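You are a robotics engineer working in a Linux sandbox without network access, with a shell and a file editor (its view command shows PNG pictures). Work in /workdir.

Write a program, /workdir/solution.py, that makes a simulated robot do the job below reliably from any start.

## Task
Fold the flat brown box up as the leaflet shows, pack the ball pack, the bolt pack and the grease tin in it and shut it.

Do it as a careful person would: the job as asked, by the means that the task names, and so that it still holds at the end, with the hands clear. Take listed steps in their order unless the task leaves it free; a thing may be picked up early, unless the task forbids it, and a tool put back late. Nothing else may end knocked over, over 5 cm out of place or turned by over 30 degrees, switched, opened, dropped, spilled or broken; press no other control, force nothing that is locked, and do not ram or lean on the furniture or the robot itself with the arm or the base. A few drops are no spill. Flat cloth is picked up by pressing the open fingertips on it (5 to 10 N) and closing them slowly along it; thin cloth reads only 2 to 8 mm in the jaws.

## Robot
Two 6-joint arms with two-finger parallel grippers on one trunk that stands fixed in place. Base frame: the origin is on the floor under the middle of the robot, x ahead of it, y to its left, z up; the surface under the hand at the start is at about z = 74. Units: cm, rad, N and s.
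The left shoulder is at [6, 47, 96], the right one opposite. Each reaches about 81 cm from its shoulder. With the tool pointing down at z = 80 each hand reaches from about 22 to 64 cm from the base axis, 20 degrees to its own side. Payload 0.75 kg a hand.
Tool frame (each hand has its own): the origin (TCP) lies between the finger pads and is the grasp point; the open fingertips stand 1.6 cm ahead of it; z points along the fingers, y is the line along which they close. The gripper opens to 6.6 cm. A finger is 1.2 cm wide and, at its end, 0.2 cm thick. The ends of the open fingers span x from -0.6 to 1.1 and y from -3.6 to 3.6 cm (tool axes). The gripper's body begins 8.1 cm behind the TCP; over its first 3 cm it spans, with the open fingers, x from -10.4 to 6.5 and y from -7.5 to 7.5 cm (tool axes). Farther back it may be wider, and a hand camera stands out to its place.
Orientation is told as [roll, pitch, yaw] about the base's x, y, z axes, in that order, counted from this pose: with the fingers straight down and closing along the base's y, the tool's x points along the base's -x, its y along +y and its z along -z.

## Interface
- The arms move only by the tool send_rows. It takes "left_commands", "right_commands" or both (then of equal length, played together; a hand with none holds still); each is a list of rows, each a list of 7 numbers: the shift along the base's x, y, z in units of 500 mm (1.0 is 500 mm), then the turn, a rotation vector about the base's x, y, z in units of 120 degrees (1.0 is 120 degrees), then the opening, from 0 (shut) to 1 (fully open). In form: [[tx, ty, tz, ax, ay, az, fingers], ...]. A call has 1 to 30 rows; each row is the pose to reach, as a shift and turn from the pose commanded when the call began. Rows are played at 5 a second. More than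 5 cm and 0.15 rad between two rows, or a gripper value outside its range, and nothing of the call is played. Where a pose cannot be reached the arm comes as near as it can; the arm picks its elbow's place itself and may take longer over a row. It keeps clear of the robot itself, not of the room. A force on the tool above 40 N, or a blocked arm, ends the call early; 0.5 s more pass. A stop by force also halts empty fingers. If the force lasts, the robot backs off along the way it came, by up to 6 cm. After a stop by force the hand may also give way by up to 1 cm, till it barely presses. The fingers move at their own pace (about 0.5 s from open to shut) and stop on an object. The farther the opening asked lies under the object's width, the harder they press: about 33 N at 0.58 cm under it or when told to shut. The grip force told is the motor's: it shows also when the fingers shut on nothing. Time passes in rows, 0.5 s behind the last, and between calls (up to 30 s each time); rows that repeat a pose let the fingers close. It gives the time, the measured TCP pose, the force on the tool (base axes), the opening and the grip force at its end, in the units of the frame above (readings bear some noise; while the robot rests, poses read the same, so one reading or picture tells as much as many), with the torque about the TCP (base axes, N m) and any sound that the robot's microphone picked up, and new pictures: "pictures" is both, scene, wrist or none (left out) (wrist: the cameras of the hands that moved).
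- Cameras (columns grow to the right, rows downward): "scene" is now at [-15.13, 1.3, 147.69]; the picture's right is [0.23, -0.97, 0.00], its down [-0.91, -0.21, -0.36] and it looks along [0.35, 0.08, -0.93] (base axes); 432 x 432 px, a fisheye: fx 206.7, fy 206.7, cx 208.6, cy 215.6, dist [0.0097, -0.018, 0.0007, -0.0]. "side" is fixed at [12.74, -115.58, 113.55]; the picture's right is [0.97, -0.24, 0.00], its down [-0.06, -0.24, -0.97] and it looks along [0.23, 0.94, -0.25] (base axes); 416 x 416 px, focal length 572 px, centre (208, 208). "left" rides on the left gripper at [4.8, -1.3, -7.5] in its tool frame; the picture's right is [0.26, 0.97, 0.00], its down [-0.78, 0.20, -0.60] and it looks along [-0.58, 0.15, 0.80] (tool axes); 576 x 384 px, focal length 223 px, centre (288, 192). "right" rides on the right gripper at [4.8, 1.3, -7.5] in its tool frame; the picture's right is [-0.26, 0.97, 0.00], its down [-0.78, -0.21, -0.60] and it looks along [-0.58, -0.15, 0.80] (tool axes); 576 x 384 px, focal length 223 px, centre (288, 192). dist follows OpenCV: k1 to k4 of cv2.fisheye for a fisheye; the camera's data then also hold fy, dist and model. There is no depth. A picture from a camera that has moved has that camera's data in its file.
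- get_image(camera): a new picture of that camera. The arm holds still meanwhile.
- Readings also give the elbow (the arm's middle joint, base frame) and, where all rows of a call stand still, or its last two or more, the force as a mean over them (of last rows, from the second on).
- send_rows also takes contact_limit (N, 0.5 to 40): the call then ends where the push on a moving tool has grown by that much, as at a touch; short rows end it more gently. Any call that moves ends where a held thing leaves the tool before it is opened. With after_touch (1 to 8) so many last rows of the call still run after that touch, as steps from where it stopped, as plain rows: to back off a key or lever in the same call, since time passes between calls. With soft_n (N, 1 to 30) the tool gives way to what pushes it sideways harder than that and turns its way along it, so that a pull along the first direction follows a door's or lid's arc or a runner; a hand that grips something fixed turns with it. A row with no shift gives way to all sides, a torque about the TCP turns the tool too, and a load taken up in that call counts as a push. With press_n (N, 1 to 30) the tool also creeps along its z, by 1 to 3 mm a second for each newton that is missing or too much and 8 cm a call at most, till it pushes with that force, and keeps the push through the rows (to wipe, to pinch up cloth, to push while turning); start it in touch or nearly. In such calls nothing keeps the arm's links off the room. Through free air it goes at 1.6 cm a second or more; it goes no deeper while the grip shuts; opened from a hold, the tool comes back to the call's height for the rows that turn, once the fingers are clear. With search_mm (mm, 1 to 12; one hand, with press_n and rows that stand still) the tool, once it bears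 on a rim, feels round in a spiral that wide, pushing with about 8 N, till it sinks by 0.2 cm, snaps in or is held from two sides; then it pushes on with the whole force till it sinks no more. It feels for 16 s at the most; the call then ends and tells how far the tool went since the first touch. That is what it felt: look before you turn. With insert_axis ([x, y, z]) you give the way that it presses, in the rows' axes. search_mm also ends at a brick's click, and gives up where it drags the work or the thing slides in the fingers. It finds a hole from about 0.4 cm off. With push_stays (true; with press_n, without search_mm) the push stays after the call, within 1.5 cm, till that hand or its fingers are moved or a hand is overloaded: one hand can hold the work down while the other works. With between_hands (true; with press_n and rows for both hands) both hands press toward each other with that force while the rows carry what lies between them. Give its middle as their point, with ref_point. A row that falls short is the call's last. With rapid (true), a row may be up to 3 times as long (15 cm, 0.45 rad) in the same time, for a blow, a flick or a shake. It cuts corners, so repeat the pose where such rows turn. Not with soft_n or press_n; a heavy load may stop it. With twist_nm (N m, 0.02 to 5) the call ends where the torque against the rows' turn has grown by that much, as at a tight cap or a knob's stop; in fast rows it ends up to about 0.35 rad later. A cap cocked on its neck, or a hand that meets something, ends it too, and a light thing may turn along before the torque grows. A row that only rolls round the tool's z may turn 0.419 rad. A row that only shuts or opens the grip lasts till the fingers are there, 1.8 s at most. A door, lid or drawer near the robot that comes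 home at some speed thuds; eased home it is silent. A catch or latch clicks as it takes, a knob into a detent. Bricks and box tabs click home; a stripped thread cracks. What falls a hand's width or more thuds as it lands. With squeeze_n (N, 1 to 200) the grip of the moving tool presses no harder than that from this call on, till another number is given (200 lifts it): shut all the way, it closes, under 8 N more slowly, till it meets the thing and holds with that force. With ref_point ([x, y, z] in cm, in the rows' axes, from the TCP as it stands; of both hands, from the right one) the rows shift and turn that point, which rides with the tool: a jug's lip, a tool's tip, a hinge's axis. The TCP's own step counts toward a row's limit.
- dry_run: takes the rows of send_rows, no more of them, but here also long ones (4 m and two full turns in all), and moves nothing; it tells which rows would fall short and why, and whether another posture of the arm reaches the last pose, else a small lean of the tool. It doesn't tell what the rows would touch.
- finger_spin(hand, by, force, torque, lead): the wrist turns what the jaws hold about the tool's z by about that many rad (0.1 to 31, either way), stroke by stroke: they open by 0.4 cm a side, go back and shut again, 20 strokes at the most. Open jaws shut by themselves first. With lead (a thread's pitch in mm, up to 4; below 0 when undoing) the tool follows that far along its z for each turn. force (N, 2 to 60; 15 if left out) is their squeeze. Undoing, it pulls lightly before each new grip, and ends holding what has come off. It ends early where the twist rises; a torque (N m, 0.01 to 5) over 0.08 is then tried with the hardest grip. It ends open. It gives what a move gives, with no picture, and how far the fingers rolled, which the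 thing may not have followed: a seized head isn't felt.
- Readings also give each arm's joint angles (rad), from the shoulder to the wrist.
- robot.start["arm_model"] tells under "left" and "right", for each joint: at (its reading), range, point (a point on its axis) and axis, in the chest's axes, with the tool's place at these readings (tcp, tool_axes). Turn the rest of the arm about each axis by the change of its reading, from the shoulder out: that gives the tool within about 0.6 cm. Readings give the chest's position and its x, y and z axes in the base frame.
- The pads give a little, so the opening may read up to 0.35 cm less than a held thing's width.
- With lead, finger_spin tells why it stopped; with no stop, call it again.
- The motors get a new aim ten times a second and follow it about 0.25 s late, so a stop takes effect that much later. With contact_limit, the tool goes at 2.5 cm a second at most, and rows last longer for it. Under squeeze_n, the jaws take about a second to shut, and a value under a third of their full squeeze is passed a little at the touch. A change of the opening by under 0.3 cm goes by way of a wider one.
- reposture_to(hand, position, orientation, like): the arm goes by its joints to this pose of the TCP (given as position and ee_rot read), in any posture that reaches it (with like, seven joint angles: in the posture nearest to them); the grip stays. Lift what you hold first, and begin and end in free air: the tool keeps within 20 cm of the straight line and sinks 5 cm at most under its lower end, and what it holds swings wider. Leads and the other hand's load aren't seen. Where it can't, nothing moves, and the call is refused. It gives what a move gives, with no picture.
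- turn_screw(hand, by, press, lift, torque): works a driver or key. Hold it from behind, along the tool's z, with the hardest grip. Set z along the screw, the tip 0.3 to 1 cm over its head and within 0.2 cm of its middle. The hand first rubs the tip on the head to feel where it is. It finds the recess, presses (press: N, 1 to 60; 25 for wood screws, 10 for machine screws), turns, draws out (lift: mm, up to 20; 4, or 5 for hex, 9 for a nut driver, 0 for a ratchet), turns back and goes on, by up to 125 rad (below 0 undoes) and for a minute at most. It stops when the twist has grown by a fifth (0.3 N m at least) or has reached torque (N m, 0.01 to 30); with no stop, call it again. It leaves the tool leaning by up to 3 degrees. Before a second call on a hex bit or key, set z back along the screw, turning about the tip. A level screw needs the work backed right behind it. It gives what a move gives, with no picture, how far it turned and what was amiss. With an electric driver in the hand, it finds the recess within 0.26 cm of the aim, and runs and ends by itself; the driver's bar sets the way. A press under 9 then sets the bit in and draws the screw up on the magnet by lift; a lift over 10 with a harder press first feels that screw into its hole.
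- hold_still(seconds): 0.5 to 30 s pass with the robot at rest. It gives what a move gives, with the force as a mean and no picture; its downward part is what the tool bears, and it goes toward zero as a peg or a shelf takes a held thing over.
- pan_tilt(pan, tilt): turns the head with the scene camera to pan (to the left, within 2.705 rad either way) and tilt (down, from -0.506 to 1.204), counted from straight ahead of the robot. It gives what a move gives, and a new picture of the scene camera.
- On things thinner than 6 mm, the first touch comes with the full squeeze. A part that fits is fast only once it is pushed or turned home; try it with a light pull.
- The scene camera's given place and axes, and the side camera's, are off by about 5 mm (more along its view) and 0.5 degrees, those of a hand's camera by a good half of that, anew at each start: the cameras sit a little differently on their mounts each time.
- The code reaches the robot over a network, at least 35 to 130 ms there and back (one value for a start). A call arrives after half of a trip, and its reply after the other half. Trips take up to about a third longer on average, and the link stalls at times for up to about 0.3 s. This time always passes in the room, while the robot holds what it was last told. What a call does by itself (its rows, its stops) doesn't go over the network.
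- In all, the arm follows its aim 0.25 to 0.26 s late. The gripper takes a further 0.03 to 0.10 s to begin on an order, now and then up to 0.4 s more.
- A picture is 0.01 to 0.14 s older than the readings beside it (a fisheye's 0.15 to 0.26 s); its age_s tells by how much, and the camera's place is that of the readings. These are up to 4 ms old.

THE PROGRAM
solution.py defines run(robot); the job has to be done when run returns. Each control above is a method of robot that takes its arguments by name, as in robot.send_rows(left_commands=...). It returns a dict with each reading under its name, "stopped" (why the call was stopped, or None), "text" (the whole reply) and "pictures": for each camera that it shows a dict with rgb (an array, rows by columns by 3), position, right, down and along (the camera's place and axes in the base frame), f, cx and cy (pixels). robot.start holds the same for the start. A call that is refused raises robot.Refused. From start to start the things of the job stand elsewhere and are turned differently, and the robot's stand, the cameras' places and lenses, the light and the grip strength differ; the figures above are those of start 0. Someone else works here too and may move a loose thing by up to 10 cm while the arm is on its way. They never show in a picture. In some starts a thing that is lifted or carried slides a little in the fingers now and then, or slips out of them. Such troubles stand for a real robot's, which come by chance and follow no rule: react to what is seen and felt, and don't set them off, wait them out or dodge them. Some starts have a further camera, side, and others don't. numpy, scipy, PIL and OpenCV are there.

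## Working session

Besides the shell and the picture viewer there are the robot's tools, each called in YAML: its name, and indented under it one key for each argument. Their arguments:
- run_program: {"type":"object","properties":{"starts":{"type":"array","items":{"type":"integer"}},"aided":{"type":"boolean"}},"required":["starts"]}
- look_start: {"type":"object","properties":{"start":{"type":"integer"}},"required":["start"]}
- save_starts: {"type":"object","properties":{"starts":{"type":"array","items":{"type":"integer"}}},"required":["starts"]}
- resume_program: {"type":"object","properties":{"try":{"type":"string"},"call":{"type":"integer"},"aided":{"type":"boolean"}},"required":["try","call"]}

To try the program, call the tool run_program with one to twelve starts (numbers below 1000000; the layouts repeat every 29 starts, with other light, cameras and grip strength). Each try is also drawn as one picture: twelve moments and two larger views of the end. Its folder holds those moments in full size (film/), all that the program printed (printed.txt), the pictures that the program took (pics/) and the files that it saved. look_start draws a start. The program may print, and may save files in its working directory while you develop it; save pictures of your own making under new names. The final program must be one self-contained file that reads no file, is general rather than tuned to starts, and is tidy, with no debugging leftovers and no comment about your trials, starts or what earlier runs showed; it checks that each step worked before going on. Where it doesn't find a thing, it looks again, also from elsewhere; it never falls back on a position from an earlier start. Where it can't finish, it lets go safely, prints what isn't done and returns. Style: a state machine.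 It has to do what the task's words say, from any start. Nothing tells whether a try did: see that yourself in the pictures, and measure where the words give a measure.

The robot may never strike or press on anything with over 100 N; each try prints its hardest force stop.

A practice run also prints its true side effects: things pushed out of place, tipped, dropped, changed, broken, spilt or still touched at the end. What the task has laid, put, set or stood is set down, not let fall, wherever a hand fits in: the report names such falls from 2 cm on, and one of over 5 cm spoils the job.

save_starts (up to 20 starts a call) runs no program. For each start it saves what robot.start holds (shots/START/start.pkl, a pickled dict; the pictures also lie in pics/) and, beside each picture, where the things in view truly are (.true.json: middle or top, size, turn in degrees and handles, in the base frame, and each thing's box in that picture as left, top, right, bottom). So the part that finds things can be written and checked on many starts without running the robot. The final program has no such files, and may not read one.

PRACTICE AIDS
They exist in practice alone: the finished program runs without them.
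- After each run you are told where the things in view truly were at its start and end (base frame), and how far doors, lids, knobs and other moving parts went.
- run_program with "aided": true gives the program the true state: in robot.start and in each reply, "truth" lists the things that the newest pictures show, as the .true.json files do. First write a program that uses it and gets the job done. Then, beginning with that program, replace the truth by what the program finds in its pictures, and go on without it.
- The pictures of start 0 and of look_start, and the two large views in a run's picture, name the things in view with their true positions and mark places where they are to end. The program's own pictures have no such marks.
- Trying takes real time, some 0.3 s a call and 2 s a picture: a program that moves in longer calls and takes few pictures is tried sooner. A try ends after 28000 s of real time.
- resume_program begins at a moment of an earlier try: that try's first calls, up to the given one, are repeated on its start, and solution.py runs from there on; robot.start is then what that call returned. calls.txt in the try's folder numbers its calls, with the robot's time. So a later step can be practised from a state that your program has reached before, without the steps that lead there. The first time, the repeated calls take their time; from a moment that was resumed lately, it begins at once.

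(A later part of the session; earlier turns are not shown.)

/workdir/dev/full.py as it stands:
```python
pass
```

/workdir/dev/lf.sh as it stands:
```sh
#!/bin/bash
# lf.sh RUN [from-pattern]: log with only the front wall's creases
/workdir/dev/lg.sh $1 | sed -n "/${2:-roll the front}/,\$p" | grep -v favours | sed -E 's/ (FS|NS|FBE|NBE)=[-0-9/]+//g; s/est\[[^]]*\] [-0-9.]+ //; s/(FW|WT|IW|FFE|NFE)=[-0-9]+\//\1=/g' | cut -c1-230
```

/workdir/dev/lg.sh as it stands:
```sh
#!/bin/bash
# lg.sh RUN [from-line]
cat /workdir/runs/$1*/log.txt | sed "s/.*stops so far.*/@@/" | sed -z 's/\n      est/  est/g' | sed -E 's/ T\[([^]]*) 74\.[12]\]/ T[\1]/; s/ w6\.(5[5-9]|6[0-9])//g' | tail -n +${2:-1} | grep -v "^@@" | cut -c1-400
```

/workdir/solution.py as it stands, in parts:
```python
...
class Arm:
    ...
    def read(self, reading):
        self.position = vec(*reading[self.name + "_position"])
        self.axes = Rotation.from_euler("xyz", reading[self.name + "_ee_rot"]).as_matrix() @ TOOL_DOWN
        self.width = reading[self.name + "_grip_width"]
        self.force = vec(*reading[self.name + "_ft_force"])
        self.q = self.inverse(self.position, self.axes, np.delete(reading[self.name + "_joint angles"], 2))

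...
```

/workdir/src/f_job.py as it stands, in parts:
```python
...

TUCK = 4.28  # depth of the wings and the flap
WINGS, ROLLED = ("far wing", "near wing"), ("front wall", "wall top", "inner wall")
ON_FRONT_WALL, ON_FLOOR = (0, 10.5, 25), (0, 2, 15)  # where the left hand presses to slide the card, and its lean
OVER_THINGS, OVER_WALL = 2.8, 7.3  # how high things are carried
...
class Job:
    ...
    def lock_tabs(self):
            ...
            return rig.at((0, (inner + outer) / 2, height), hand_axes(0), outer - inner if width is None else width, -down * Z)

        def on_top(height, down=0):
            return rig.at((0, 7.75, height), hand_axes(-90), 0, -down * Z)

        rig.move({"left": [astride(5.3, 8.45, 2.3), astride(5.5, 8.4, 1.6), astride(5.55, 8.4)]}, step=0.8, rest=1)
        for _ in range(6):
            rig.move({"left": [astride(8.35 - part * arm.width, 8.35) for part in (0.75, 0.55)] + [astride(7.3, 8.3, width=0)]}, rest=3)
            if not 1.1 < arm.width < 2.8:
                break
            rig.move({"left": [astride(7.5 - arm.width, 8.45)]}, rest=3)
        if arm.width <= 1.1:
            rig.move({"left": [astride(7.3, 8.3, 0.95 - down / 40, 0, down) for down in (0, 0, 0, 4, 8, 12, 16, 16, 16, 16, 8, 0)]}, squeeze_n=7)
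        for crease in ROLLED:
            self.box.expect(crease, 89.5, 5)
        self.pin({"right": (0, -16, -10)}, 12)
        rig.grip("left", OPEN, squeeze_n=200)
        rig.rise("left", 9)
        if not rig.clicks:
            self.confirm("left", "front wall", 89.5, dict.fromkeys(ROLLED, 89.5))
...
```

resume_program:
  try: "runs/053_start18"
  call: 171
  aided: true

```text
start 18: the program ran to its end; ended at 497 s after 101 calls; force stops 0; side effects: none; picture: runs/060_start18/film.png
truly, at the start (base frame, cm): flat brown box middle [45.2, -8.1, 74.1], turned -172.0 degrees; ball pack middle [33.9, 22.5, 75.0], turned -78.0 degrees; flat brown box inside top [45.2, -8.3, 74.3], turned -172.0 degrees; bolt pack middle [39.7, 14.8, 75.0], turned -101.0 degrees; grease tin middle [61.4, 27.2, 75.0], turned 112.0 degrees; flat brown box right side middle [34.0, -9.7, 74.1], turned to -0.0 degrees (shut 90.0, open 0.0); flat brown box right front ear middle [32.5, 0.9, 74.1], turned to -0.0 degrees (shut 90.0, open 0.0); flat brown box front wall middle [43.7, 2.6, 74.1], turned to -0.0 degrees (shut 90.0, open 0.0); flat brown box wall top middle [43.2, 5.6, 74.1], turned to -0.0 degrees (shut 90.0, open 0.0); flat brown box right back ear middle [35.5, -20.3, 74.1], turned to 0.0 degrees (shut 90.0, open 0.0); flat brown box inner wall middle [42.8, 8.5, 74.1], turned to -0.0 degrees (shut 90.0, open 0.0); flat brown box back wall middle [46.7, -18.8, 74.1], turned to -0.0 degrees (shut 90.0, open 0.0); flat brown box left side middle [56.4, -6.5, 74.1], turned to -0.0 degrees (shut 90.0, open 0.0); flat brown box left front ear middle [54.9, 4.1, 74.1], turned to -0.0 degrees (shut 90.0, open 0.0); flat brown box right lid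 wing middle [38.1, -30.8, 74.1], turned to 0.0 degrees (shut 90.0, open 0.0); flat brown box left back ear middle [57.9, -17.1, 74.1], turned to 0.0 degrees (shut 90.0, open 0.0)
truly, at the end (base frame, cm): flat brown box middle [37.3, 1.0, 74.2], turned -178.0 degrees; ball pack middle [38.0, 28.8, 75.0], turned -90.0 degrees; flat brown box inside top [37.3, 0.8, 74.3], turned -178.0 degrees; bolt pack middle [46.2, 27.1, 75.0], turned -90.0 degrees; grease tin middle [61.4, 27.2, 75.0], turned 112.0 degrees; flat brown box wall top middle [37.1, 8.8, 79.5], turned to 89.6 degrees (shut 90.0, open 0.0); flat brown box lid middle [37.9, -20.2, 74.1], turned to 0.0 degrees (shut 90.0, open 0.0); flat brown box back wall middle [37.6, -9.9, 74.2], turned to -0.1 degrees (shut 90.0, open 0.0); flat brown box inner wall middle [37.1, 8.4, 76.8], turned to 89.6 degrees (shut 90.0, open 0.0); flat brown box front wall middle [37.1, 9.2, 76.8], turned to 89.5 degrees (shut 90.0, open 0.0); flat brown box right back ear middle [31.8, -7.3, 76.8], turned to 84.3 degrees (shut 90.0, open 0.0); flat brown box left back ear middle [43.2, -6.9, 76.8], turned to 85.0 degrees (shut 90.0, open 0.0); flat brown box right front ear middle [31.4, 8.7, 76.8], turned to 89.6 degrees (shut 90.0, open 0.0); flat brown box left front ear middle [42.8, 9.0, 76.8], turned to 89.6 degrees (shut 90.0, open 0.0); flat brown box right lid wing middle [27.7, -20.8, 74.2], turned to 0.1 degrees (shut 90.0, open 0.0); flat brown box left lid wing middle [48.2, -20.2, 74.2], turned to 0.2 degrees (shut 90.0, open 0.0)
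truly, parts that move: flat brown box right side turns from 90 (shut) to 0 (open) degrees: -0 at the start, -0 to 90.7 on the way, 90.5 at the end; flat brown box right front ear turns from 90 (shut) to 0 (open) degrees: -0 at the start, -0 to 90.1 on the way, 89.6 at the end; flat brown box front wall turns from 90 (shut) to 0 (open) degrees: -0 at the start, -0.1 to 90.5 on the way, 89.5 at the end; flat brown box wall top turns from 90 (shut) to 0 (open) degrees: -0 at the start, -0 to 96.9 on the way, 89.6 at the end; flat brown box right back ear turns from 90 (shut) to 0 (open) degrees: 0 at the start, 0 to 85.1 on the way, 84.3 at the end; flat brown box inner wall turns from 90 (shut) to 0 (open) degrees: -0 at the start, -0 to 110.4 on the way, 89.6 at the end; flat brown box back wall turns from 90 (shut) to 0 (open) degrees: -0 at the start, -0.8 to 1.5 on the way, -0.1 at the end; flat brown box left side turns from 90 (shut) to 0 (open) degrees: -0 at the start, -0 to 90.9 on the way, 90.8 at the end
Trouble in 'lock its tabs': the front wall isn't up
Trouble in 'lock its tabs': the tabs didn't click home
```

```bash
cd /workdir; dev/lf.sh 060
```

```text
== roll the front wall over the ears 190 t=345
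191 t=348 |l [-0.05 15.11 4.71] d[-0.05 -0.07 -0.16] e0.6 F[-3 3 2] w3.02  T[37.4 -0.1] 1 FFE=86 NFE=86 FW=47 WT=2 IW=20
192 t=352 |l [0.26 7.66 5.48] d[0.26 0.21 0.20] e0.8 F[0 2 9] w2.77  T[37.4 -0.1] 1 FFE=90 NFE=90 FW=90 WT=26 IW=44
193 t=355 |l [0.34 7.56 4.33] d[0.34 0.14 0.06] e0.7 F[1 1 7] w2.22  T[37.4 -0.1] 1 FFE=89 NFE=89 FW=87 WT=88 IW=40
194 t=358 |r [0.11 -13.88 9.97] d[0.11 0.12 -0.03] e0.5 F[4 5 -2]  T[37.4 -0.1] 1 FFE=89 NFE=89 FW=88 WT=90 IW=38
195 t=359 |l [0.16 6.75 3.24] d[0.16 -0.01 0.26] e0.5 F[-3 6 6] w3.28  T[37.3 0.2] 2 FFE=90 NFE=90 FW=90 WT=94 IW=37
196 peek scene T[37.3 0.2] 2 FFE=90 NFE=90 FW=90 WT=94 IW=37
== lock its tabs 196 t=359
197   ! stopped in row 5 (left hand): the held thing left the tool; the commanded pose is now the measured one
198 t=364 |l [0.19 6.75 1.43] d[0.19 -0.25 0.43] e0.7 F[-1 2 3] w2.64  T[37.4 -0.1] 2 FFE=90 NFE=90 FW=89 WT=96 IW=61
198 t=364 |l [0.19 6.75 1.43] d[0.19 -0.25 0.43] e0.7 F[-1 2 3] w2.64  T[37.4 -0.1] 2 FFE=90 NFE=90 FW=89 WT=96 IW=61
199 t=365 |r [-0.16 -16.06 1.75] d[-0.16 -0.06 -0.12] e0.5 F[-0 1 2]  T[37.4 -0.1] 2 FFE=90 NFE=90 FW=89 WT=96 IW=61
200 see right 1 T[37.4 -0.1] 2 FFE=90 NFE=90 FW=89 WT=96 IW=61
201 t=367 |r [-0.09 -16.10 0.24] d[-0.09 -0.10 -0.14] e0.6 F[-4 -1 12]  T[37.4 -0.1] 2 FFE=90 NFE=90 FW=89 WT=96 IW=61
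202 t=369 |l [0.21 6.82 1.44] d[0.20 -0.24 0.44] e0.6 F[-2 1 -0]  T[37.4 -0.1] 2 FFE=89 NFE=89 FW=86 WT=84 IW=45
203 t=371 |l [0.04 6.93 10.24] d[0.02 -0.14 0.24] e0.5 F[-0 0 -3]  T[37.4 -0.1] 2 FFE=87 NFE=87 FW=51 WT=56 IW=33
204 see left 1 T[37.4 -0.1] 2 FFE=87 NFE=87 FW=51 WT=56 IW=33
205 t=373 |l [0.05 6.68 10.32] d[0.04 -0.05 0.08] e0.1 F[-1 0 -3]  T[37.4 -0.1] 2 FFE=87 NFE=87 FW=51 WT=56 IW=33
206 t=374 |l [0.01 6.76 14.22] d[0.00 0.00 -0.02] e0.1 F[-1 1 -4]  T[37.4 -0.1] 2 FFE=87 NFE=87 FW=51 WT=56 IW=33
207 t=376 |l [-1.83 10.72 16.04] d[0.05 -0.09 0.04] e0.5 F[4 -7 0]  T[37.4 -0.1] 2 FFE=87 NFE=87 FW=51 WT=56 IW=33
208 t=377 |r [-0.01 -16.23 0.26] d[-0.03 -0.06 -0.11] e0.6 F[-3 -3 2]  T[37.4 -0.1] 2 FFE=87 NFE=87 FW=51 WT=56 IW=33
209 t=379 |r [0.15 -16.68 8.85] d[0.14 0.01 -0.15] e0.3 F[-1 -1 -4]  T[37.4 -0.1] 2 FFE=87 NFE=87 FW=50 WT=56 IW=33
210 t=381 |r [-2.06 -20.71 15.87] d[0.04 -0.09 -0.13] e0.2 F[4 3 -1]  T[37.4 -0.1] 2 FFE=87 NFE=87 FW=50 WT=56 IW=33
211 t=386 |l [-0.62 29.67 22.03] d[-0.10 0.13 0.03] e0.4 F[4 -3 0] |r [-2.62 -38.30 22.04] d[-0.07 0.13 0.04] e0.3 F[5 2 1]  T[37.4 -0.1] 2 FFE=87 NFE=87 FW=50 WT=56 IW=33
212 see scene 1 T[37.4 -0.1] 2 FFE=87 NFE=87 FW=50 WT=56 IW=33
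212 search -> 1.0
213 t=390 |l [-1.31 17.22 14.84] d[0.06 0.15 -0.16] e0.2 F[-1 0 2] |r [-0.98 -18.11 15.04] d[-0.31 -0.12 0.04] e0.6 F[-4 -3 -0]  T[37.4 -0.1] 2 FFE=87 NFE=87 FW=50 WT=56 IW=33
215 see left 1 T[37.4 -0.1] 2 FFE=87 NFE=87 FW=50 WT=56 IW=33
215 see right 1 T[37.4 -0.1] 2 FFE=87 NFE=87 FW=50 WT=56 IW=33
== roll the front wall over the ears 215 t=390
216 t=394 |r [0.23 -3.26 1.95] d[0.23 0.04 0.04] e0.5 F[1 2 3]  T[37.4 -0.1] 2 FFE=87 NFE=87 FW=50 WT=56 IW=33
217 see right 0 T[37.4 -0.1] 2 FFE=87 NFE=87 FW=50 WT=56 IW=33
218 t=396 |r [-0.03 -3.27 0.36] d[-0.03 0.03 -0.06] e0.4 F[2 4 25]  T[37.4 -0.1] 2 FFE=87 NFE=87 FW=50 WT=56 IW=33
219 t=399 |l [-0.16 14.66 4.62] d[-0.16 -0.15 0.00] e0.4 F[-2 3 4] w3.95  T[37.4 -0.1] 2 FFE=87 NFE=87 FW=50 WT=56 IW=33
220 t=402 |l [-0.03 8.11 4.47] d[-0.03 0.65 -0.81] e1.4 F[2 1 6] w2.64  T[37.4 -0.1] 2 FFE=89 NFE=89 FW=77 WT=76 IW=39
221 t=405 |l [0.12 7.50 4.32] d[0.12 0.08 0.06] e0.4 F[-2 3 9] w2.24  T[37.4 -0.1] 2 FFE=89 NFE=89 FW=85 WT=77 IW=53
222 t=408 |r [0.25 -13.95 9.81] d[0.25 0.05 -0.19] e0.4 F[4 5 -2]  T[37.4 -0.1] 2 FFE=89 NFE=89 FW=86 WT=79 IW=53
223 t=410 |l [0.06 6.69 3.06] d[0.06 -0.06 0.08] e0.2 F[-3 6 4] w3.31  T[37.4 0.0] 2 FFE=90 NFE=90 FW=87 WT=85 IW=51
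224 peek scene T[37.4 0.0] 2 FFE=90 NFE=90 FW=87 WT=85 IW=51
== lock its tabs 224 t=410
225 t=412 |l [0.11 7.16 0.74] d[0.11 0.19 -0.11] e0.4 F[-1 2 2] w2.79  T[37.5 0.5] 2 FFE=90 NFE=90 FW=89 WT=96 IW=62
226 t=414 |l [0.18 7.48 1.06] d[0.18 -0.32 0.21] e0.8 F[3 -8 -2] w1.69  T[37.5 0.3 74.4] 2 tilt2 FFE=90 NFE=90 FW=89 WT=75 IW=95
227 t=416 |l [0.32 7.19 0.90] d[0.32 0.06 0.05] e0.1 F[-3 5 2] w2.65  T[37.7 0.4] 2 FFE=90 NFE=90 FW=88 WT=78 IW=82
228 t=418 |l [0.13 7.71 1.15] d[0.13 -0.09 0.30] e0.3 F[1 -2 -1] w0.99  T[37.5 0.2 74.3] 2 tilt1 FFE=90 NFE=90 FW=90 WT=70 IW=109
229 t=421 |l [-0.16 8.20 0.56] d[-0.16 0.40 -0.39] e0.8 F[0 -1 -3] w0.98  T[37.3 0.6] 2 FFE=90 NFE=90 FW=90 WT=69 IW=109
230 t=422 |r [-0.01 -16.06 1.89] d[-0.01 -0.06 0.02] e0.4 F[0 1 2]  T[37.3 0.6 74.3] 2 FFE=90 NFE=90 FW=90 WT=70 IW=110
231 see right 1 T[37.3 0.6 74.3] 2 FFE=90 NFE=90 FW=90 WT=70 IW=110
232 t=424 |r [-0.09 -16.03 0.26] d[-0.09 -0.03 -0.11] e0.5 F[1 1 7]  T[37.3 0.5 74.3] 2 tilt1 FFE=90 NFE=90 FW=90 WT=70 IW=110
233 t=426 |l [0.08 7.69 0.72] d[-0.12 0.37 -0.23] e0.7 F[2 -2 -2]  T[37.3 0.5] 2 FFE=90 NFE=90 FW=90 WT=70 IW=109
234 t=428 |l [0.43 7.36 9.97] d[0.23 0.04 0.02] e0.3 F[-1 0 -3]  T[37.3 0.5] 2 FFE=90 NFE=90 FW=90 WT=70 IW=109
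235 see left 1 T[37.3 0.5] 2 FFE=90 NFE=90 FW=90 WT=70 IW=109
236 t=432 |l [-0.05 7.78 6.61] d[-0.05 0.03 0.11] e0.4 F[0 -1 3] w0.00  T[37.3 0.6] 2 FFE=90 NFE=90 FW=90 WT=70 IW=108
237 t=435 |l [-0.03 7.78 5.89] d[-0.03 0.03 0.29] e0.2 F[-2 2 12] w0.00  T[37.3 0.5] 2 FFE=90 NFE=90 FW=90 WT=70 IW=108
238 t=436 |l [0.10 7.67 12.33] d[0.10 -0.08 -0.27] e0.4 F[-0 1 -2] w0.00 |r [-0.09 -15.95 7.33] d[-0.00 -0.03 -0.04] e0.2 F[-1 -1 -2]  T[37.3 0.5] 2 FFE=90 NFE=90 FW=90 WT=70 IW=108
== TROUBLE lock its tabs 238 the tabs didn't click home
239 t=438 |l [0.16 7.60 12.49] d[0.06 -0.08 0.17] e0.2 F[1 1 -2] w1.96  T[37.3 0.5] 2 FFE=90 NFE=90 FW=90 WT=70 IW=108
240 t=440 |l [0.02 7.76 16.42] d[-0.09 0.09 0.09] e0.1 F[0 0 -3] w1.96  T[37.3 0.5] 2 FFE=90 NFE=90 FW=90 WT=70 IW=108
241 t=441 |l [-1.73 11.70 16.46] d[0.01 -0.04 0.13] e0.3 F[3 -6 -1] w1.96  T[37.3 0.5] 2 FFE=90 NFE=90 FW=90 WT=70 IW=108
242 t=443 |r [-0.02 -15.79 7.53] d[0.07 0.16 0.20] e0.3 F[1 1 -2]  T[37.3 0.5] 2 FFE=90 NFE=90 FW=90 WT=70 IW=108
243 t=444 |r [-0.01 -16.47 11.33] d[0.07 -0.01 0.05] e0.2 F[-1 1 -3]  T[37.3 0.5] 2 FFE=90 NFE=90 FW=90 WT=70 IW=108
244 t=445 |r [-2.36 -20.43 16.06] d[-0.12 -0.04 0.06] e0.5 F[4 5 0]  T[37.3 0.5] 2 FFE=90 NFE=90 FW=90 WT=70 IW=108
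245 t=450 |l [-0.32 29.10 22.21] d[-0.14 -0.05 0.21] e0.5 F[4 -3 2] w6.38 |r [-2.79 -38.62 21.99] d[-0.01 0.18 -0.01] e0.2 F[5 2 1]  T[37.3 0.5] 2 FFE=90 NFE=90 FW=90 WT=70 IW=108
246 see scene 1 T[37.3 0.5] 2 FFE=90 NFE=90 FW=90 WT=70 IW=108
246 search -> 1.0
247 t=454 |l [-1.42 17.28 14.77] d[-0.09 0.21 -0.23] e0.3 F[1 -1 2] w6.38 |r [-0.62 -18.24 15.11] d[0.09 -0.25 0.11] e0.4 F[-2 -2 0]  T[37.3 0.5] 2 FFE=90 NFE=90 FW=90 WT=70 IW=108
249 see left 1 T[37.3 0.5] 2 FFE=90 NFE=90 FW=90 WT=70 IW=108
249 see right 1 T[37.3 0.5] 2 FFE=90 NFE=90 FW=90 WT=70 IW=108
== roll the front wall over the ears 249 t=454
250 t=459 |r [0.03 -3.25 1.74] d[0.03 0.05 -0.18] e0.2 F[1 1 2]  T[37.3 0.5] 2 FFE=90 NFE=90 FW=90 WT=70 IW=108
251 see right 0 T[37.3 0.5] 2 FFE=90 NFE=90 FW=90 WT=70 IW=108
252 t=461 |r [-0.13 -3.37 0.36] d[-0.13 -0.07 -0.06] e0.2 F[3 4 20]  T[37.3 0.5] 2 FFE=90 NFE=90 FW=90 WT=70 IW=108
253 t=464 |l [-0.02 14.73 4.54] d[-0.02 -0.08 -0.07] e0.4 F[-2 2 4] w4.00  T[37.3 0.5] 2 FFE=90 NFE=90 FW=90 WT=70 IW=108
254 t=467 |l [-0.67 7.91 4.17] d[-0.67 0.46 -1.11] e1.7 F[2 -2 2] w2.60  T[37.3 0.5] 2 FFE=90 NFE=90 FW=90 WT=70 IW=108
255 t=470 |l [-0.86 7.67 3.41] d[-0.86 0.25 -0.85] e2.0 F[-3 3 1] w2.20  T[37.3 0.5] 2 FFE=90 NFE=90 FW=90 WT=70 IW=108
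256 t=473 |r [0.15 -14.01 9.97] d[0.15 -0.01 -0.03] e0.4 F[3 3 -2]  T[37.3 0.6] 2 FFE=90 NFE=90 FW=90 WT=70 IW=108
257 t=474 |l [-0.10 6.98 2.76] d[-0.10 0.22 -0.22] e0.6 F[-4 4 1] w3.27  T[37.3 0.6] 2 FFE=90 NFE=90 FW=90 WT=70 IW=108
258 peek scene T[37.3 0.6] 2 FFE=90 NFE=90 FW=90 WT=70 IW=108
== lock its tabs 258 t=474
259 t=476 |l [-0.13 7.30 0.82] d[-0.13 0.33 -0.03] e0.5 F[-1 3 2] w2.86  T[37.3 0.6] 2 FFE=90 NFE=90 FW=90 WT=70 IW=108
260 t=478 |l [0.01 7.72 0.90] d[0.01 -0.08 0.05] e0.5 F[5 -6 -0] w0.85  T[37.4 0.5] 2 FFE=90 NFE=90 FW=90 WT=70 IW=110
261   ! heard: click, click
261 t=481 |l [-0.11 8.15 0.65] d[-0.11 0.35 -0.30] e0.6 F[-0 -0 -4] w0.90  T[37.3 1.0 74.3] 2 FFE=90 NFE=90 FW=90 WT=81 IW=100
262 t=482 |r [-0.07 -15.95 1.97] d[-0.07 0.05 0.10] e0.1 F[1 -0 2]  T[37.3 1.0 74.4] 2 FFE=90 NFE=90 FW=90 WT=81 IW=100
263 see right 1 T[37.3 1.0 74.4] 2 FFE=90 NFE=90 FW=90 WT=81 IW=100
264 t=484 |r [-0.24 -15.90 0.27] d[-0.24 0.10 -0.10] e0.6 F[1 0 8]  T[37.3 1.0 74.4] 2 tilt1 FFE=90 NFE=90 FW=90 WT=81 IW=100
265 t=486 |l [-0.01 7.65 0.87] d[-0.07 0.30 -0.08] e0.5 F[2 -2 -3]  T[37.3 1.0] 2 FFE=90 NFE=90 FW=90 WT=80 IW=99
266 t=488 |l [0.31 7.35 10.07] d[0.25 0.01 0.12] e0.4 F[-0 -0 -3]  T[37.3 1.0] 2 FFE=90 NFE=90 FW=90 WT=80 IW=99
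267 t=492 |l [-0.09 7.81 6.48] d[-0.09 0.06 -0.02] e0.4 F[1 -1 2] w0.03  T[37.3 1.0] 2 FFE=90 NFE=90 FW=90 WT=80 IW=99
268 t=494 |l [-0.07 7.72 5.70] d[-0.07 -0.03 0.10] e0.4 F[-3 4 6] w0.03  T[37.3 1.0] 2 FFE=90 NFE=90 FW=90 WT=90 IW=90
269 t=496 |l [-0.02 7.77 12.63] d[-0.02 0.02 0.03] e0.6 F[0 1 -4] w0.03 |r [-0.19 -15.83 7.41] d[-0.19 0.17 0.04] e0.6 F[0 -0 -4]  T[37.3 1.0] 2 FFE=90 NFE=90 FW=90 WT=90 IW=90
271 see left 1 T[37.3 1.0] 2 FFE=90 NFE=90 FW=90 WT=90 IW=90
271 see scene 1 T[37.3 1.0] 2 FFE=90 NFE=90 FW=90 WT=90 IW=90
272 peek scene T[37.3 1.0] 2 FFE=90 NFE=90 FW=90 WT=90 IW=90
END 272 t=496 T[37.3 1.0] 2 FFE=90 NFE=90 FW=90 WT=90 IW=90
```

```bash
cd /workdir; python3 - <<'E'
p='src/f_job.py'; s=open(p).read()
def rep(a,b):
    global s
    assert s.count(a)==1,a
    s=s.replace(a,b)
rep("if not 1.1 < arm.width < 2.8:","if not DOUBLE_WALL < arm.width < 2.8:")
rep("if arm.width <= 1.1:","if arm.width <= DOUBLE_WALL:")
rep('''TUCK = 4.28  # depth of the wings and the flap
''','''TUCK = 4.28  # depth of the wings and the flap
DOUBLE_WALL = 0.92  # the most that the jaws read on the front wall when its tabs stand over their slots
''')
open(p,'w').write(s)
E
python3 dev/mk.py final; awk '{n=length($0); if(n>120)a++; if(n>130)b++; if(n>140)c++} END{print NR,a,b,c}' solution.py; python3 -m pyflakes solution.py 2>&1 | head; which black yapf autopep8 ruff; sed -n '/def roll_over/,/def fold_wing/p' solution.py; python3 dev/mk.py dev/full.py; python3 dev/fake.py 0 | tail -5
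```

```text
1516 80 40 11
python3.13: No module named pyflakes
    def roll_over(self):
        """One finger turns the inner wall over the ears while the other backs the front wall.

        It presses close to the creases at first, or the inner one would take the bend that the outer one needs.
        """
        rig, box = self.rig, self.box

        def upper(front, over, along=1.25):
            inner = min(over / 2, 42)
            folds = {"front wall": front, "wall top": over - inner, "inner wall": inner}
            return box.point("inner wall", vec(0, INNER_Y + along, -CARD / 2), folds)

        def leaning(front, over, width, back=0, above=0):
            rotation = hand_axes(0, 52)
            return rig.at(upper(front, over) + vec(0, back, above) + width / 2 * rotation[:, 1], rotation, width)

        def spanning(over, height, force, along=1.25):
            high, (cos, sin) = upper(89, over, along), polar(1, over)
            low = box.point("front wall", vec(0, END_Y + height, -CARD / 2), {"front wall": 89})
            lean = np.degrees(np.arctan2(high[2] - low[2], low[1] - high[1]))
            return rig.at((high + low) / 2, hand_axes(0, lean), np.linalg.norm(high - low), -force * vec(0, max(cos, 0) + 0.1, sin))

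        if not self.arms["right"].goal.push.any():
            self.pin({"right": (0, -3.3, -15)}, HOLD)
        bent, width = (24, 3) if box.angle("wall top") + box.angle("inner wall") < 45 else (49, 4)
        rig.move({"left": [leaning(51, bent, width, 4, 5), leaning(51, bent, width, 2)]}, step=2, rest=1, free=True)
        raising = [leaning(front, bent + more, width) for front, more in ((62, 2), (76, 6), (88, 12))]
        rig.move({"left": raising + [spanning(bent + 36, 4.3, 9), spanning(85, 4.2, 11)]}, step=0.8, rest=1)
        for crease in ROLLED:
            box.expect(crease, 58, 10)
        rig.move({"left": [spanning(110, 3.9, 12), spanning(130, 3.6, 13)]}, step=0.3, rest=8)
        away = [rig.at(tip, hand_axes(-90, -15)) for tip in ((0, -3.3, 7.5), (0, -14, 10))]
        rig.move({"right": [self.bearing("right", 0), *away]}, free=True)
        rig.move({"left": [spanning(130, 3.3, 6, 1.8), spanning(135, 2.5, 3, 3.15)]}, step=0.6, rest=1)

    def lock_tabs(self):
        """Pinches the inner wall upright, wipes it down so that its tabs enter their slots, and presses them home from above."""
        rig, arm = self.rig, self.arms["left"]

        def astride(inner, outer, height=0.85, width=None, down=0):
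            return rig.at((0, (inner + outer) / 2, height), hand_axes(0), outer - inner if width is None else width, -down * Z)

        def on_top(height, down=0):
            return rig.at((0, 7.75, height), hand_axes(-90), 0, -down * Z)

        rig.move({"left": [astride(5.3, 8.45, 2.3), astride(5.5, 8.4, 1.6), astride(5.55, 8.4)]}, step=0.8, rest=1)
        for _ in range(6):
            rig.move({"left": [astride(8.35 - part * arm.width, 8.35) for part in (0.75, 0.55)] + [astride(7.3, 8.3, width=0)]}, rest=3)
            if not DOUBLE_WALL < arm.width < 2.8:
                break
            rig.move({"left": [astride(7.5 - arm.width, 8.45)]}, rest=3)
        if arm.width <= DOUBLE_WALL:
            rig.move({"left": [astride(7.3, 8.3, 0.95 - down / 40, 0, down) for down in (0, 0, 0, 4, 8, 12, 16, 16, 16, 16, 8, 0)]}, squeeze_n=7)
        for crease in ROLLED:
            self.box.expect(crease, 89.5, 5)
        self.pin({"right": (0, -16, -10)}, 12)
        rig.grip("left", OPEN, squeeze_n=200)
        rig.rise("left", 9)
        if not rig.clicks:
            self.confirm("left", "front wall", 89.5, dict.fromkeys(ROLLED, 89.5))
        rig.move({"left": [on_top(8.5), on_top(6.5)]}, rest=1, free=True)
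        rig.move({"left": [on_top(5.6, down) for down in (0, 5, 10, 15, 20, 20, 20, 10, 0)]}, step=0.5)
        rig.rise(*HANDS, 7)
        require(rig.clicks, "the tabs didn't click home")
        for crease in (*ROLLED, "far side", "near side", "far front ear", "near front ear"):
            self.box.expect(crease, 89.5, 1)
        rig.look("left", "scene", moved=True)

    def fold_wing(self, s):
== fold the flap 245 t=477;  left box near back ear=1.3 gap=1.0
== raise the lid 270 t=524; == pack the ball pack 294 t=582; == pack the bolt pack 308 t=605; == pack the grease tin 322 t=628; == tip the lid over 336 t=650;  right box lid=0.2 right box flap=0.1
== tuck in the wings 349 t=681;  left box near wing=1.5 right box far wing=1.5
== tuck in the flap 361 t=704; == press the lid shut 369 t=719;  gap=2.5
== take the hands away and see that it stays shut 374 t=735; END 377 t=746 est[37.5 -4.0] 0.0 FS=90 NS=90 FFE=90 NFE=90 F;which: no black in (/usr/local/sbin:/usr/local/bin:/usr/sbin:/usr/bin:/sbin:/bin)
which: no yapf in (/usr/local/sbin:/usr/local/bin:/usr/sbin:/usr/bin:/sbin:/bin)
which: no autopep8 in (/usr/local/sbin:/usr/local/bin:/usr/sbin:/usr/bin:/sbin:/bin)
which: no ruff in (/usr/local/sbin:/usr/local/bin:/usr/sbin:/usr/bin:/sbin:/bin)
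```

run_program:
  starts: [47,30,43,41,39,45,46,48,38,31,32,33]
  aided: true

```text
start 47: the program ran to its end; ended at 760 s after 409 calls; force stops 0; side effects: none; picture: runs/061_start47/film.png
truly, at the start (base frame, cm): flat brown box middle [45.2, -8.1, 74.1], turned -172.0 degrees; ball pack middle [33.9, 22.5, 75.0], turned -77.0 degrees; flat brown box inside top [45.2, -8.3, 74.3], turned -172.0 degrees; bolt pack middle [39.7, 14.8, 75.0], turned -101.0 degrees; grease tin middle [61.4, 27.2, 75.0], turned 112.0 degrees; flat brown box right side middle [34.0, -9.7, 74.1], turned to -0.0 degrees (shut 90.0, open 0.0); flat brown box right front ear middle [32.5, 1.0, 74.1], turned to -0.0 degrees (shut 90.0, open 0.0); flat brown box right back ear middle [35.5, -20.3, 74.1], turned to 0.0 degrees (shut 90.0, open 0.0); flat brown box front wall middle [43.7, 2.6, 74.1], turned to -0.0 degrees (shut 90.0, open 0.0); flat brown box inner wall middle [42.8, 8.5, 74.1], turned to -0.0 degrees (shut 90.0, open 0.0); flat brown box wall top middle [43.2, 5.6, 74.1], turned to -0.0 degrees (shut 90.0, open 0.0); flat brown box back wall middle [46.7, -18.8, 74.1], turned to -0.0 degrees (shut 90.0, open 0.0); flat brown box right lid wing middle [38.1, -30.8, 74.1], turned to 0.0 degrees (shut 90.0, open 0.0); flat brown box left side middle [56.4, -6.5, 74.1], turned to -0.0 degrees (shut 90.0, open 0.0); flat brown box lid middle [48.2, -29.0, 74.1], turned to 0.0 degrees (shut 90.0, open 0.0); flat brown box left front ear middle [54.9, 4.2, 74.1], turned to -0.0 degrees (shut 90.0, open 0.0)
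truly, at the end (base frame, cm): flat brown box middle [38.3, -3.6, 74.1], turned -175.0 degrees; ball pack middle [34.9, -0.5, 75.3], turned -84.0 degrees; flat brown box inside top [38.4, -3.7, 74.3], turned -175.0 degrees; bolt pack middle [41.2, -0.1, 75.3], turned -85.0 degrees; grease tin middle [38.8, -7.0, 75.3], turned 71.0 degrees; flat brown box wall top middle [37.7, 4.2, 79.5], turned to 89.1 degrees (shut 90.0, open 0.0); flat brown box front wall middle [37.6, 4.6, 76.8], turned to 89.5 degrees (shut 90.0, open 0.0); flat brown box right back ear middle [33.3, -11.9, 76.8], turned to 90.0 degrees (shut 90.0, open 0.0); flat brown box inner wall middle [37.7, 3.9, 76.8], turned to 90.2 degrees (shut 90.0, open 0.0); flat brown box left front ear middle [43.4, 4.7, 76.8], turned to 89.6 degrees (shut 90.0, open 0.0); flat brown box back wall middle [39.1, -11.7, 76.8], turned to 90.5 degrees (shut 90.0, open 0.0); flat brown box right front ear middle [31.9, 3.7, 76.8], turned to 89.6 degrees (shut 90.0, open 0.0); flat brown box lid flap middle [37.7, 3.5, 76.6], turned to 88.2 degrees (shut 90.0, open 0.0); flat brown box left back ear middle [44.7, -10.9, 76.8], turned to 90.0 degrees (shut 90.0, open 0.0); flat brown box lid middle [38.4, -4.0, 79.1], turned to 92.0 degrees (shut 90.0, open 0.0); flat brown box right lid wing middle [30.1, -4.5, 77.1], turned to 88.0 degrees (shut 90.0, open 0.0)
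truly, parts that move: flat brown box right side turns from 90 (shut) to 0 (open) degrees: -0 at the start, -0.3 to 154.3 on the way, 89.5 at the end; flat brown box right front ear turns from 90 (shut) to 0 (open) degrees: -0 at the start, -57 to 145 on the way, 89.6 at the end; flat brown box right back ear turns from 90 (shut) to 0 (open) degrees: 0 at the start, -56.9 to 145.6 on the way, 90 at the end; flat brown box front wall turns from 90 (shut) to 0 (open) degrees: -0 at the start, -1.9 to 90.5 on the way, 89.5 at the end; flat brown box inner wall turns from 90 (shut) to 0 (open) degrees: -0 at the start, -0 to 108.8 on the way, 90.2 at the end; flat brown box wall top turns from 90 (shut) to 0 (open) degrees: -0 at the start, -0.2 to 97 on the way, 89.1 at the end; flat brown box back wall turns from 90 (shut) to 0 (open) degrees: -0 at the start, -0.5 to 90.5 on the way, 90.5 at the end; flat brown box right lid wing turns from 90 (shut) to 0 (open) degrees: 0 at the start, -1.1 to 116.5 on the way, 88 at the end
The box is folded, packed and shut.

start 30: the program ran to its end; ended at 792 s after 452 calls; force stops 0; side effects: none; picture: runs/061_start30/film.png
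truly, at the start (base frame, cm): flat brown box middle [38.9, -7.1, 74.1], turned 154.0 degrees; ball pack middle [30.4, 18.0, 75.0], turned -75.0 degrees; flat brown box inside top [38.8, -7.3, 74.3], turned 154.0 degrees; bolt pack middle [45.0, 20.7, 75.0], turned -58.0 degrees; grease tin middle [60.4, 14.5, 75.0], turned -17.0 degrees; flat brown box back wall middle [34.1, -16.9, 74.1], turned to -0.0 degrees (shut 90.0, open 0.0); flat brown box right front ear middle [33.5, 7.5, 74.1], turned to -0.0 degrees (shut 90.0, open 0.0); flat brown box right back ear middle [24.0, -11.8, 74.1], turned to 0.0 degrees (shut 90.0, open 0.0); flat brown box right side middle [28.7, -2.2, 74.1], turned to -0.0 degrees (shut 90.0, open 0.0); flat brown box inner wall middle [46.3, 7.9, 74.1], turned to -0.0 degrees (shut 90.0, open 0.0); flat brown box wall top middle [45.0, 5.3, 74.1], turned to -0.0 degrees (shut 90.0, open 0.0); flat brown box lid middle [29.6, -26.1, 74.1], turned to 0.0 degrees (shut 90.0, open 0.0); flat brown box left back ear middle [44.3, -21.8, 74.1], turned to 0.0 degrees (shut 90.0, open 0.0); flat brown box left side middle [49.1, -12.1, 74.1], turned to -0.0 degrees (shut 90.0, open 0.0); flat brown box front wall middle [43.7, 2.6, 74.1], turned to -0.0 degrees (shut 90.0, open 0.0); flat brown box right lid wing middle [20.3, -21.9, 74.1], turned to 0.0 degrees (shut 90.0, open 0.0)
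truly, at the end (base frame, cm): flat brown box middle [38.5, -3.3, 74.1], turned -174.0 degrees; ball pack middle [35.4, -1.0, 75.3], turned -86.0 degrees; flat brown box inside top [38.5, -3.4, 74.3], turned -174.0 degrees; bolt pack middle [41.4, -0.1, 75.3], turned -85.0 degrees; grease tin middle [39.0, -6.6, 75.3], turned -72.0 degrees; flat brown box wall top middle [37.6, 4.6, 79.5], turned to 89.2 degrees (shut 90.0, open 0.0); flat brown box front wall middle [37.6, 4.9, 76.8], turned to 89.5 degrees (shut 90.0, open 0.0); flat brown box left front ear middle [43.4, 5.2, 76.8], turned to 89.6 degrees (shut 90.0, open 0.0); flat brown box inner wall middle [37.7, 4.2, 76.8], turned to 90.1 degrees (shut 90.0, open 0.0); flat brown box lid flap middle [37.7, 3.8, 76.6], turned to 88.2 degrees (shut 90.0, open 0.0); flat brown box right front ear middle [31.9, 3.9, 76.8], turned to 89.6 degrees (shut 90.0, open 0.0); flat brown box right back ear middle [33.6, -11.6, 76.8], turned to 90.0 degrees (shut 90.0, open 0.0); flat brown box back wall middle [39.4, -11.3, 76.8], turned to 90.5 degrees (shut 90.0, open 0.0); flat brown box left back ear middle [45.0, -10.4, 76.8], turned to 90.0 degrees (shut 90.0, open 0.0); flat brown box lid middle [38.5, -3.7, 79.1], turned to 92.0 degrees (shut 90.0, open 0.0); flat brown box left lid wing middle [46.7, -2.6, 77.1], turned to 88.0 degrees (shut 90.0, open 0.0)
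truly, parts that move: flat brown box back wall turns from 90 (shut) to 0 (open) degrees: -0 at the start, -1.5 to 90.5 on the way, 90.5 at the end; flat brown box right front ear turns from 90 (shut) to 0 (open) degrees: -0 at the start, -56.2 to 144.3 on the way, 89.6 at the end; flat brown box right back ear turns from 90 (shut) to 0 (open) degrees: 0 at the start, -56.1 to 144.8 on the way, 90 at the end; flat brown box right side turns from 90 (shut) to 0 (open) degrees: -0 at the start, -0 to 154 on the way, 89.5 at the end; flat brown box inner wall turns from 90 (shut) to 0 (open) degrees: -0 at the start, -0 to 102.7 on the way, 90.1 at the end; flat brown box wall top turns from 90 (shut) to 0 (open) degrees: -0 at the start, -0.3 to 97.1 on the way, 89.2 at the end; flat brown box lid turns from 90 (shut) to 0 (open) degrees: 0 at the start, -1 to 92 on the way, 92 at the end; flat brown box left back ear turns from 90 (shut) to 0 (open) degrees: 0 at the start, -68.3 to 147.1 on the way, 90 at the end
The box is folded, packed and shut.

start 43: the program ran to its end; ended at 893 s after 491 calls; force stops 0; side effects: none; picture: runs/061_start43/film.png
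truly, at the start (base frame, cm): flat brown box middle [37.7, -11.0, 74.1], turned 156.0 degrees; ball pack middle [54.6, 10.7, 75.0], turned -11.0 degrees; flat brown box inside top [37.7, -11.1, 74.3], turned 156.0 degrees; bolt pack middle [31.2, 14.7, 75.0], turned 140.0 degrees; grease tin middle [40.7, 17.2, 75.0], turned -150.0 degrees; flat brown box right side middle [27.4, -6.5, 74.1], turned to -0.0 degrees (shut 90.0, open 0.0); flat brown box right back ear middle [23.1, -16.3, 74.1], turned to 0.0 degrees (shut 90.0, open 0.0); flat brown box back wall middle [33.4, -20.9, 74.1], turned to -0.0 degrees (shut 90.0, open 0.0); flat brown box right front ear middle [31.7, 3.4, 74.1], turned to -0.0 degrees (shut 90.0, open 0.0); flat brown box front wall middle [42.1, -1.1, 74.1], turned to -0.0 degrees (shut 90.0, open 0.0); flat brown box wall top middle [43.3, 1.7, 74.1], turned to -0.0 degrees (shut 90.0, open 0.0); flat brown box right lid wing middle [19.8, -26.6, 74.1], turned to 0.0 degrees (shut 90.0, open 0.0); flat brown box lid middle [29.3, -30.3, 74.1], turned to 0.0 degrees (shut 90.0, open 0.0); flat brown box left side middle [48.1, -15.5, 74.1], turned to -0.0 degrees (shut 90.0, open 0.0); flat brown box inner wall middle [44.4, 4.4, 74.1], turned to -0.0 degrees (shut 90.0, open 0.0); flat brown box left back ear middle [43.8, -25.4, 74.1], turned to 0.0 degrees (shut 90.0, open 0.0)
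truly, at the end (base frame, cm): flat brown box middle [38.8, -3.2, 74.1], turned -170.0 degrees; ball pack middle [35.7, -1.2, 75.3], turned -83.0 degrees; flat brown box inside top [38.8, -3.3, 74.3], turned -170.0 degrees; bolt pack middle [41.6, 0.0, 75.3], turned 96.0 degrees; grease tin middle [39.4, -6.4, 75.3], turned -144.0 degrees; flat brown box wall top middle [37.5, 4.6, 79.5], turned to 88.6 degrees (shut 90.0, open 0.0); flat brown box right back ear middle [34.4, -11.8, 76.8], turned to 90.0 degrees (shut 90.0, open 0.0); flat brown box front wall middle [37.4, 4.9, 76.8], turned to 89.5 degrees (shut 90.0, open 0.0); flat brown box left front ear middle [43.1, 5.5, 76.8], turned to 89.6 degrees (shut 90.0, open 0.0); flat brown box back wall middle [40.1, -11.2, 76.8], turned to 90.4 degrees (shut 90.0, open 0.0); flat brown box inner wall middle [37.5, 4.2, 76.9], turned to 90.6 degrees (shut 90.0, open 0.0); flat brown box lid flap middle [37.6, 3.9, 76.6], turned to 88.2 degrees (shut 90.0, open 0.0); flat brown box right front ear middle [31.8, 3.6, 76.8], turned to 89.6 degrees (shut 90.0, open 0.0); flat brown box left back ear middle [45.7, -9.9, 76.8], turned to 90.0 degrees (shut 90.0, open 0.0); leaflet middle [64.7, -19.0, 87.3], turned -90.0 degrees; flat brown box lid middle [38.9, -3.6, 79.1], turned to 92.0 degrees (shut 90.0, open 0.0)
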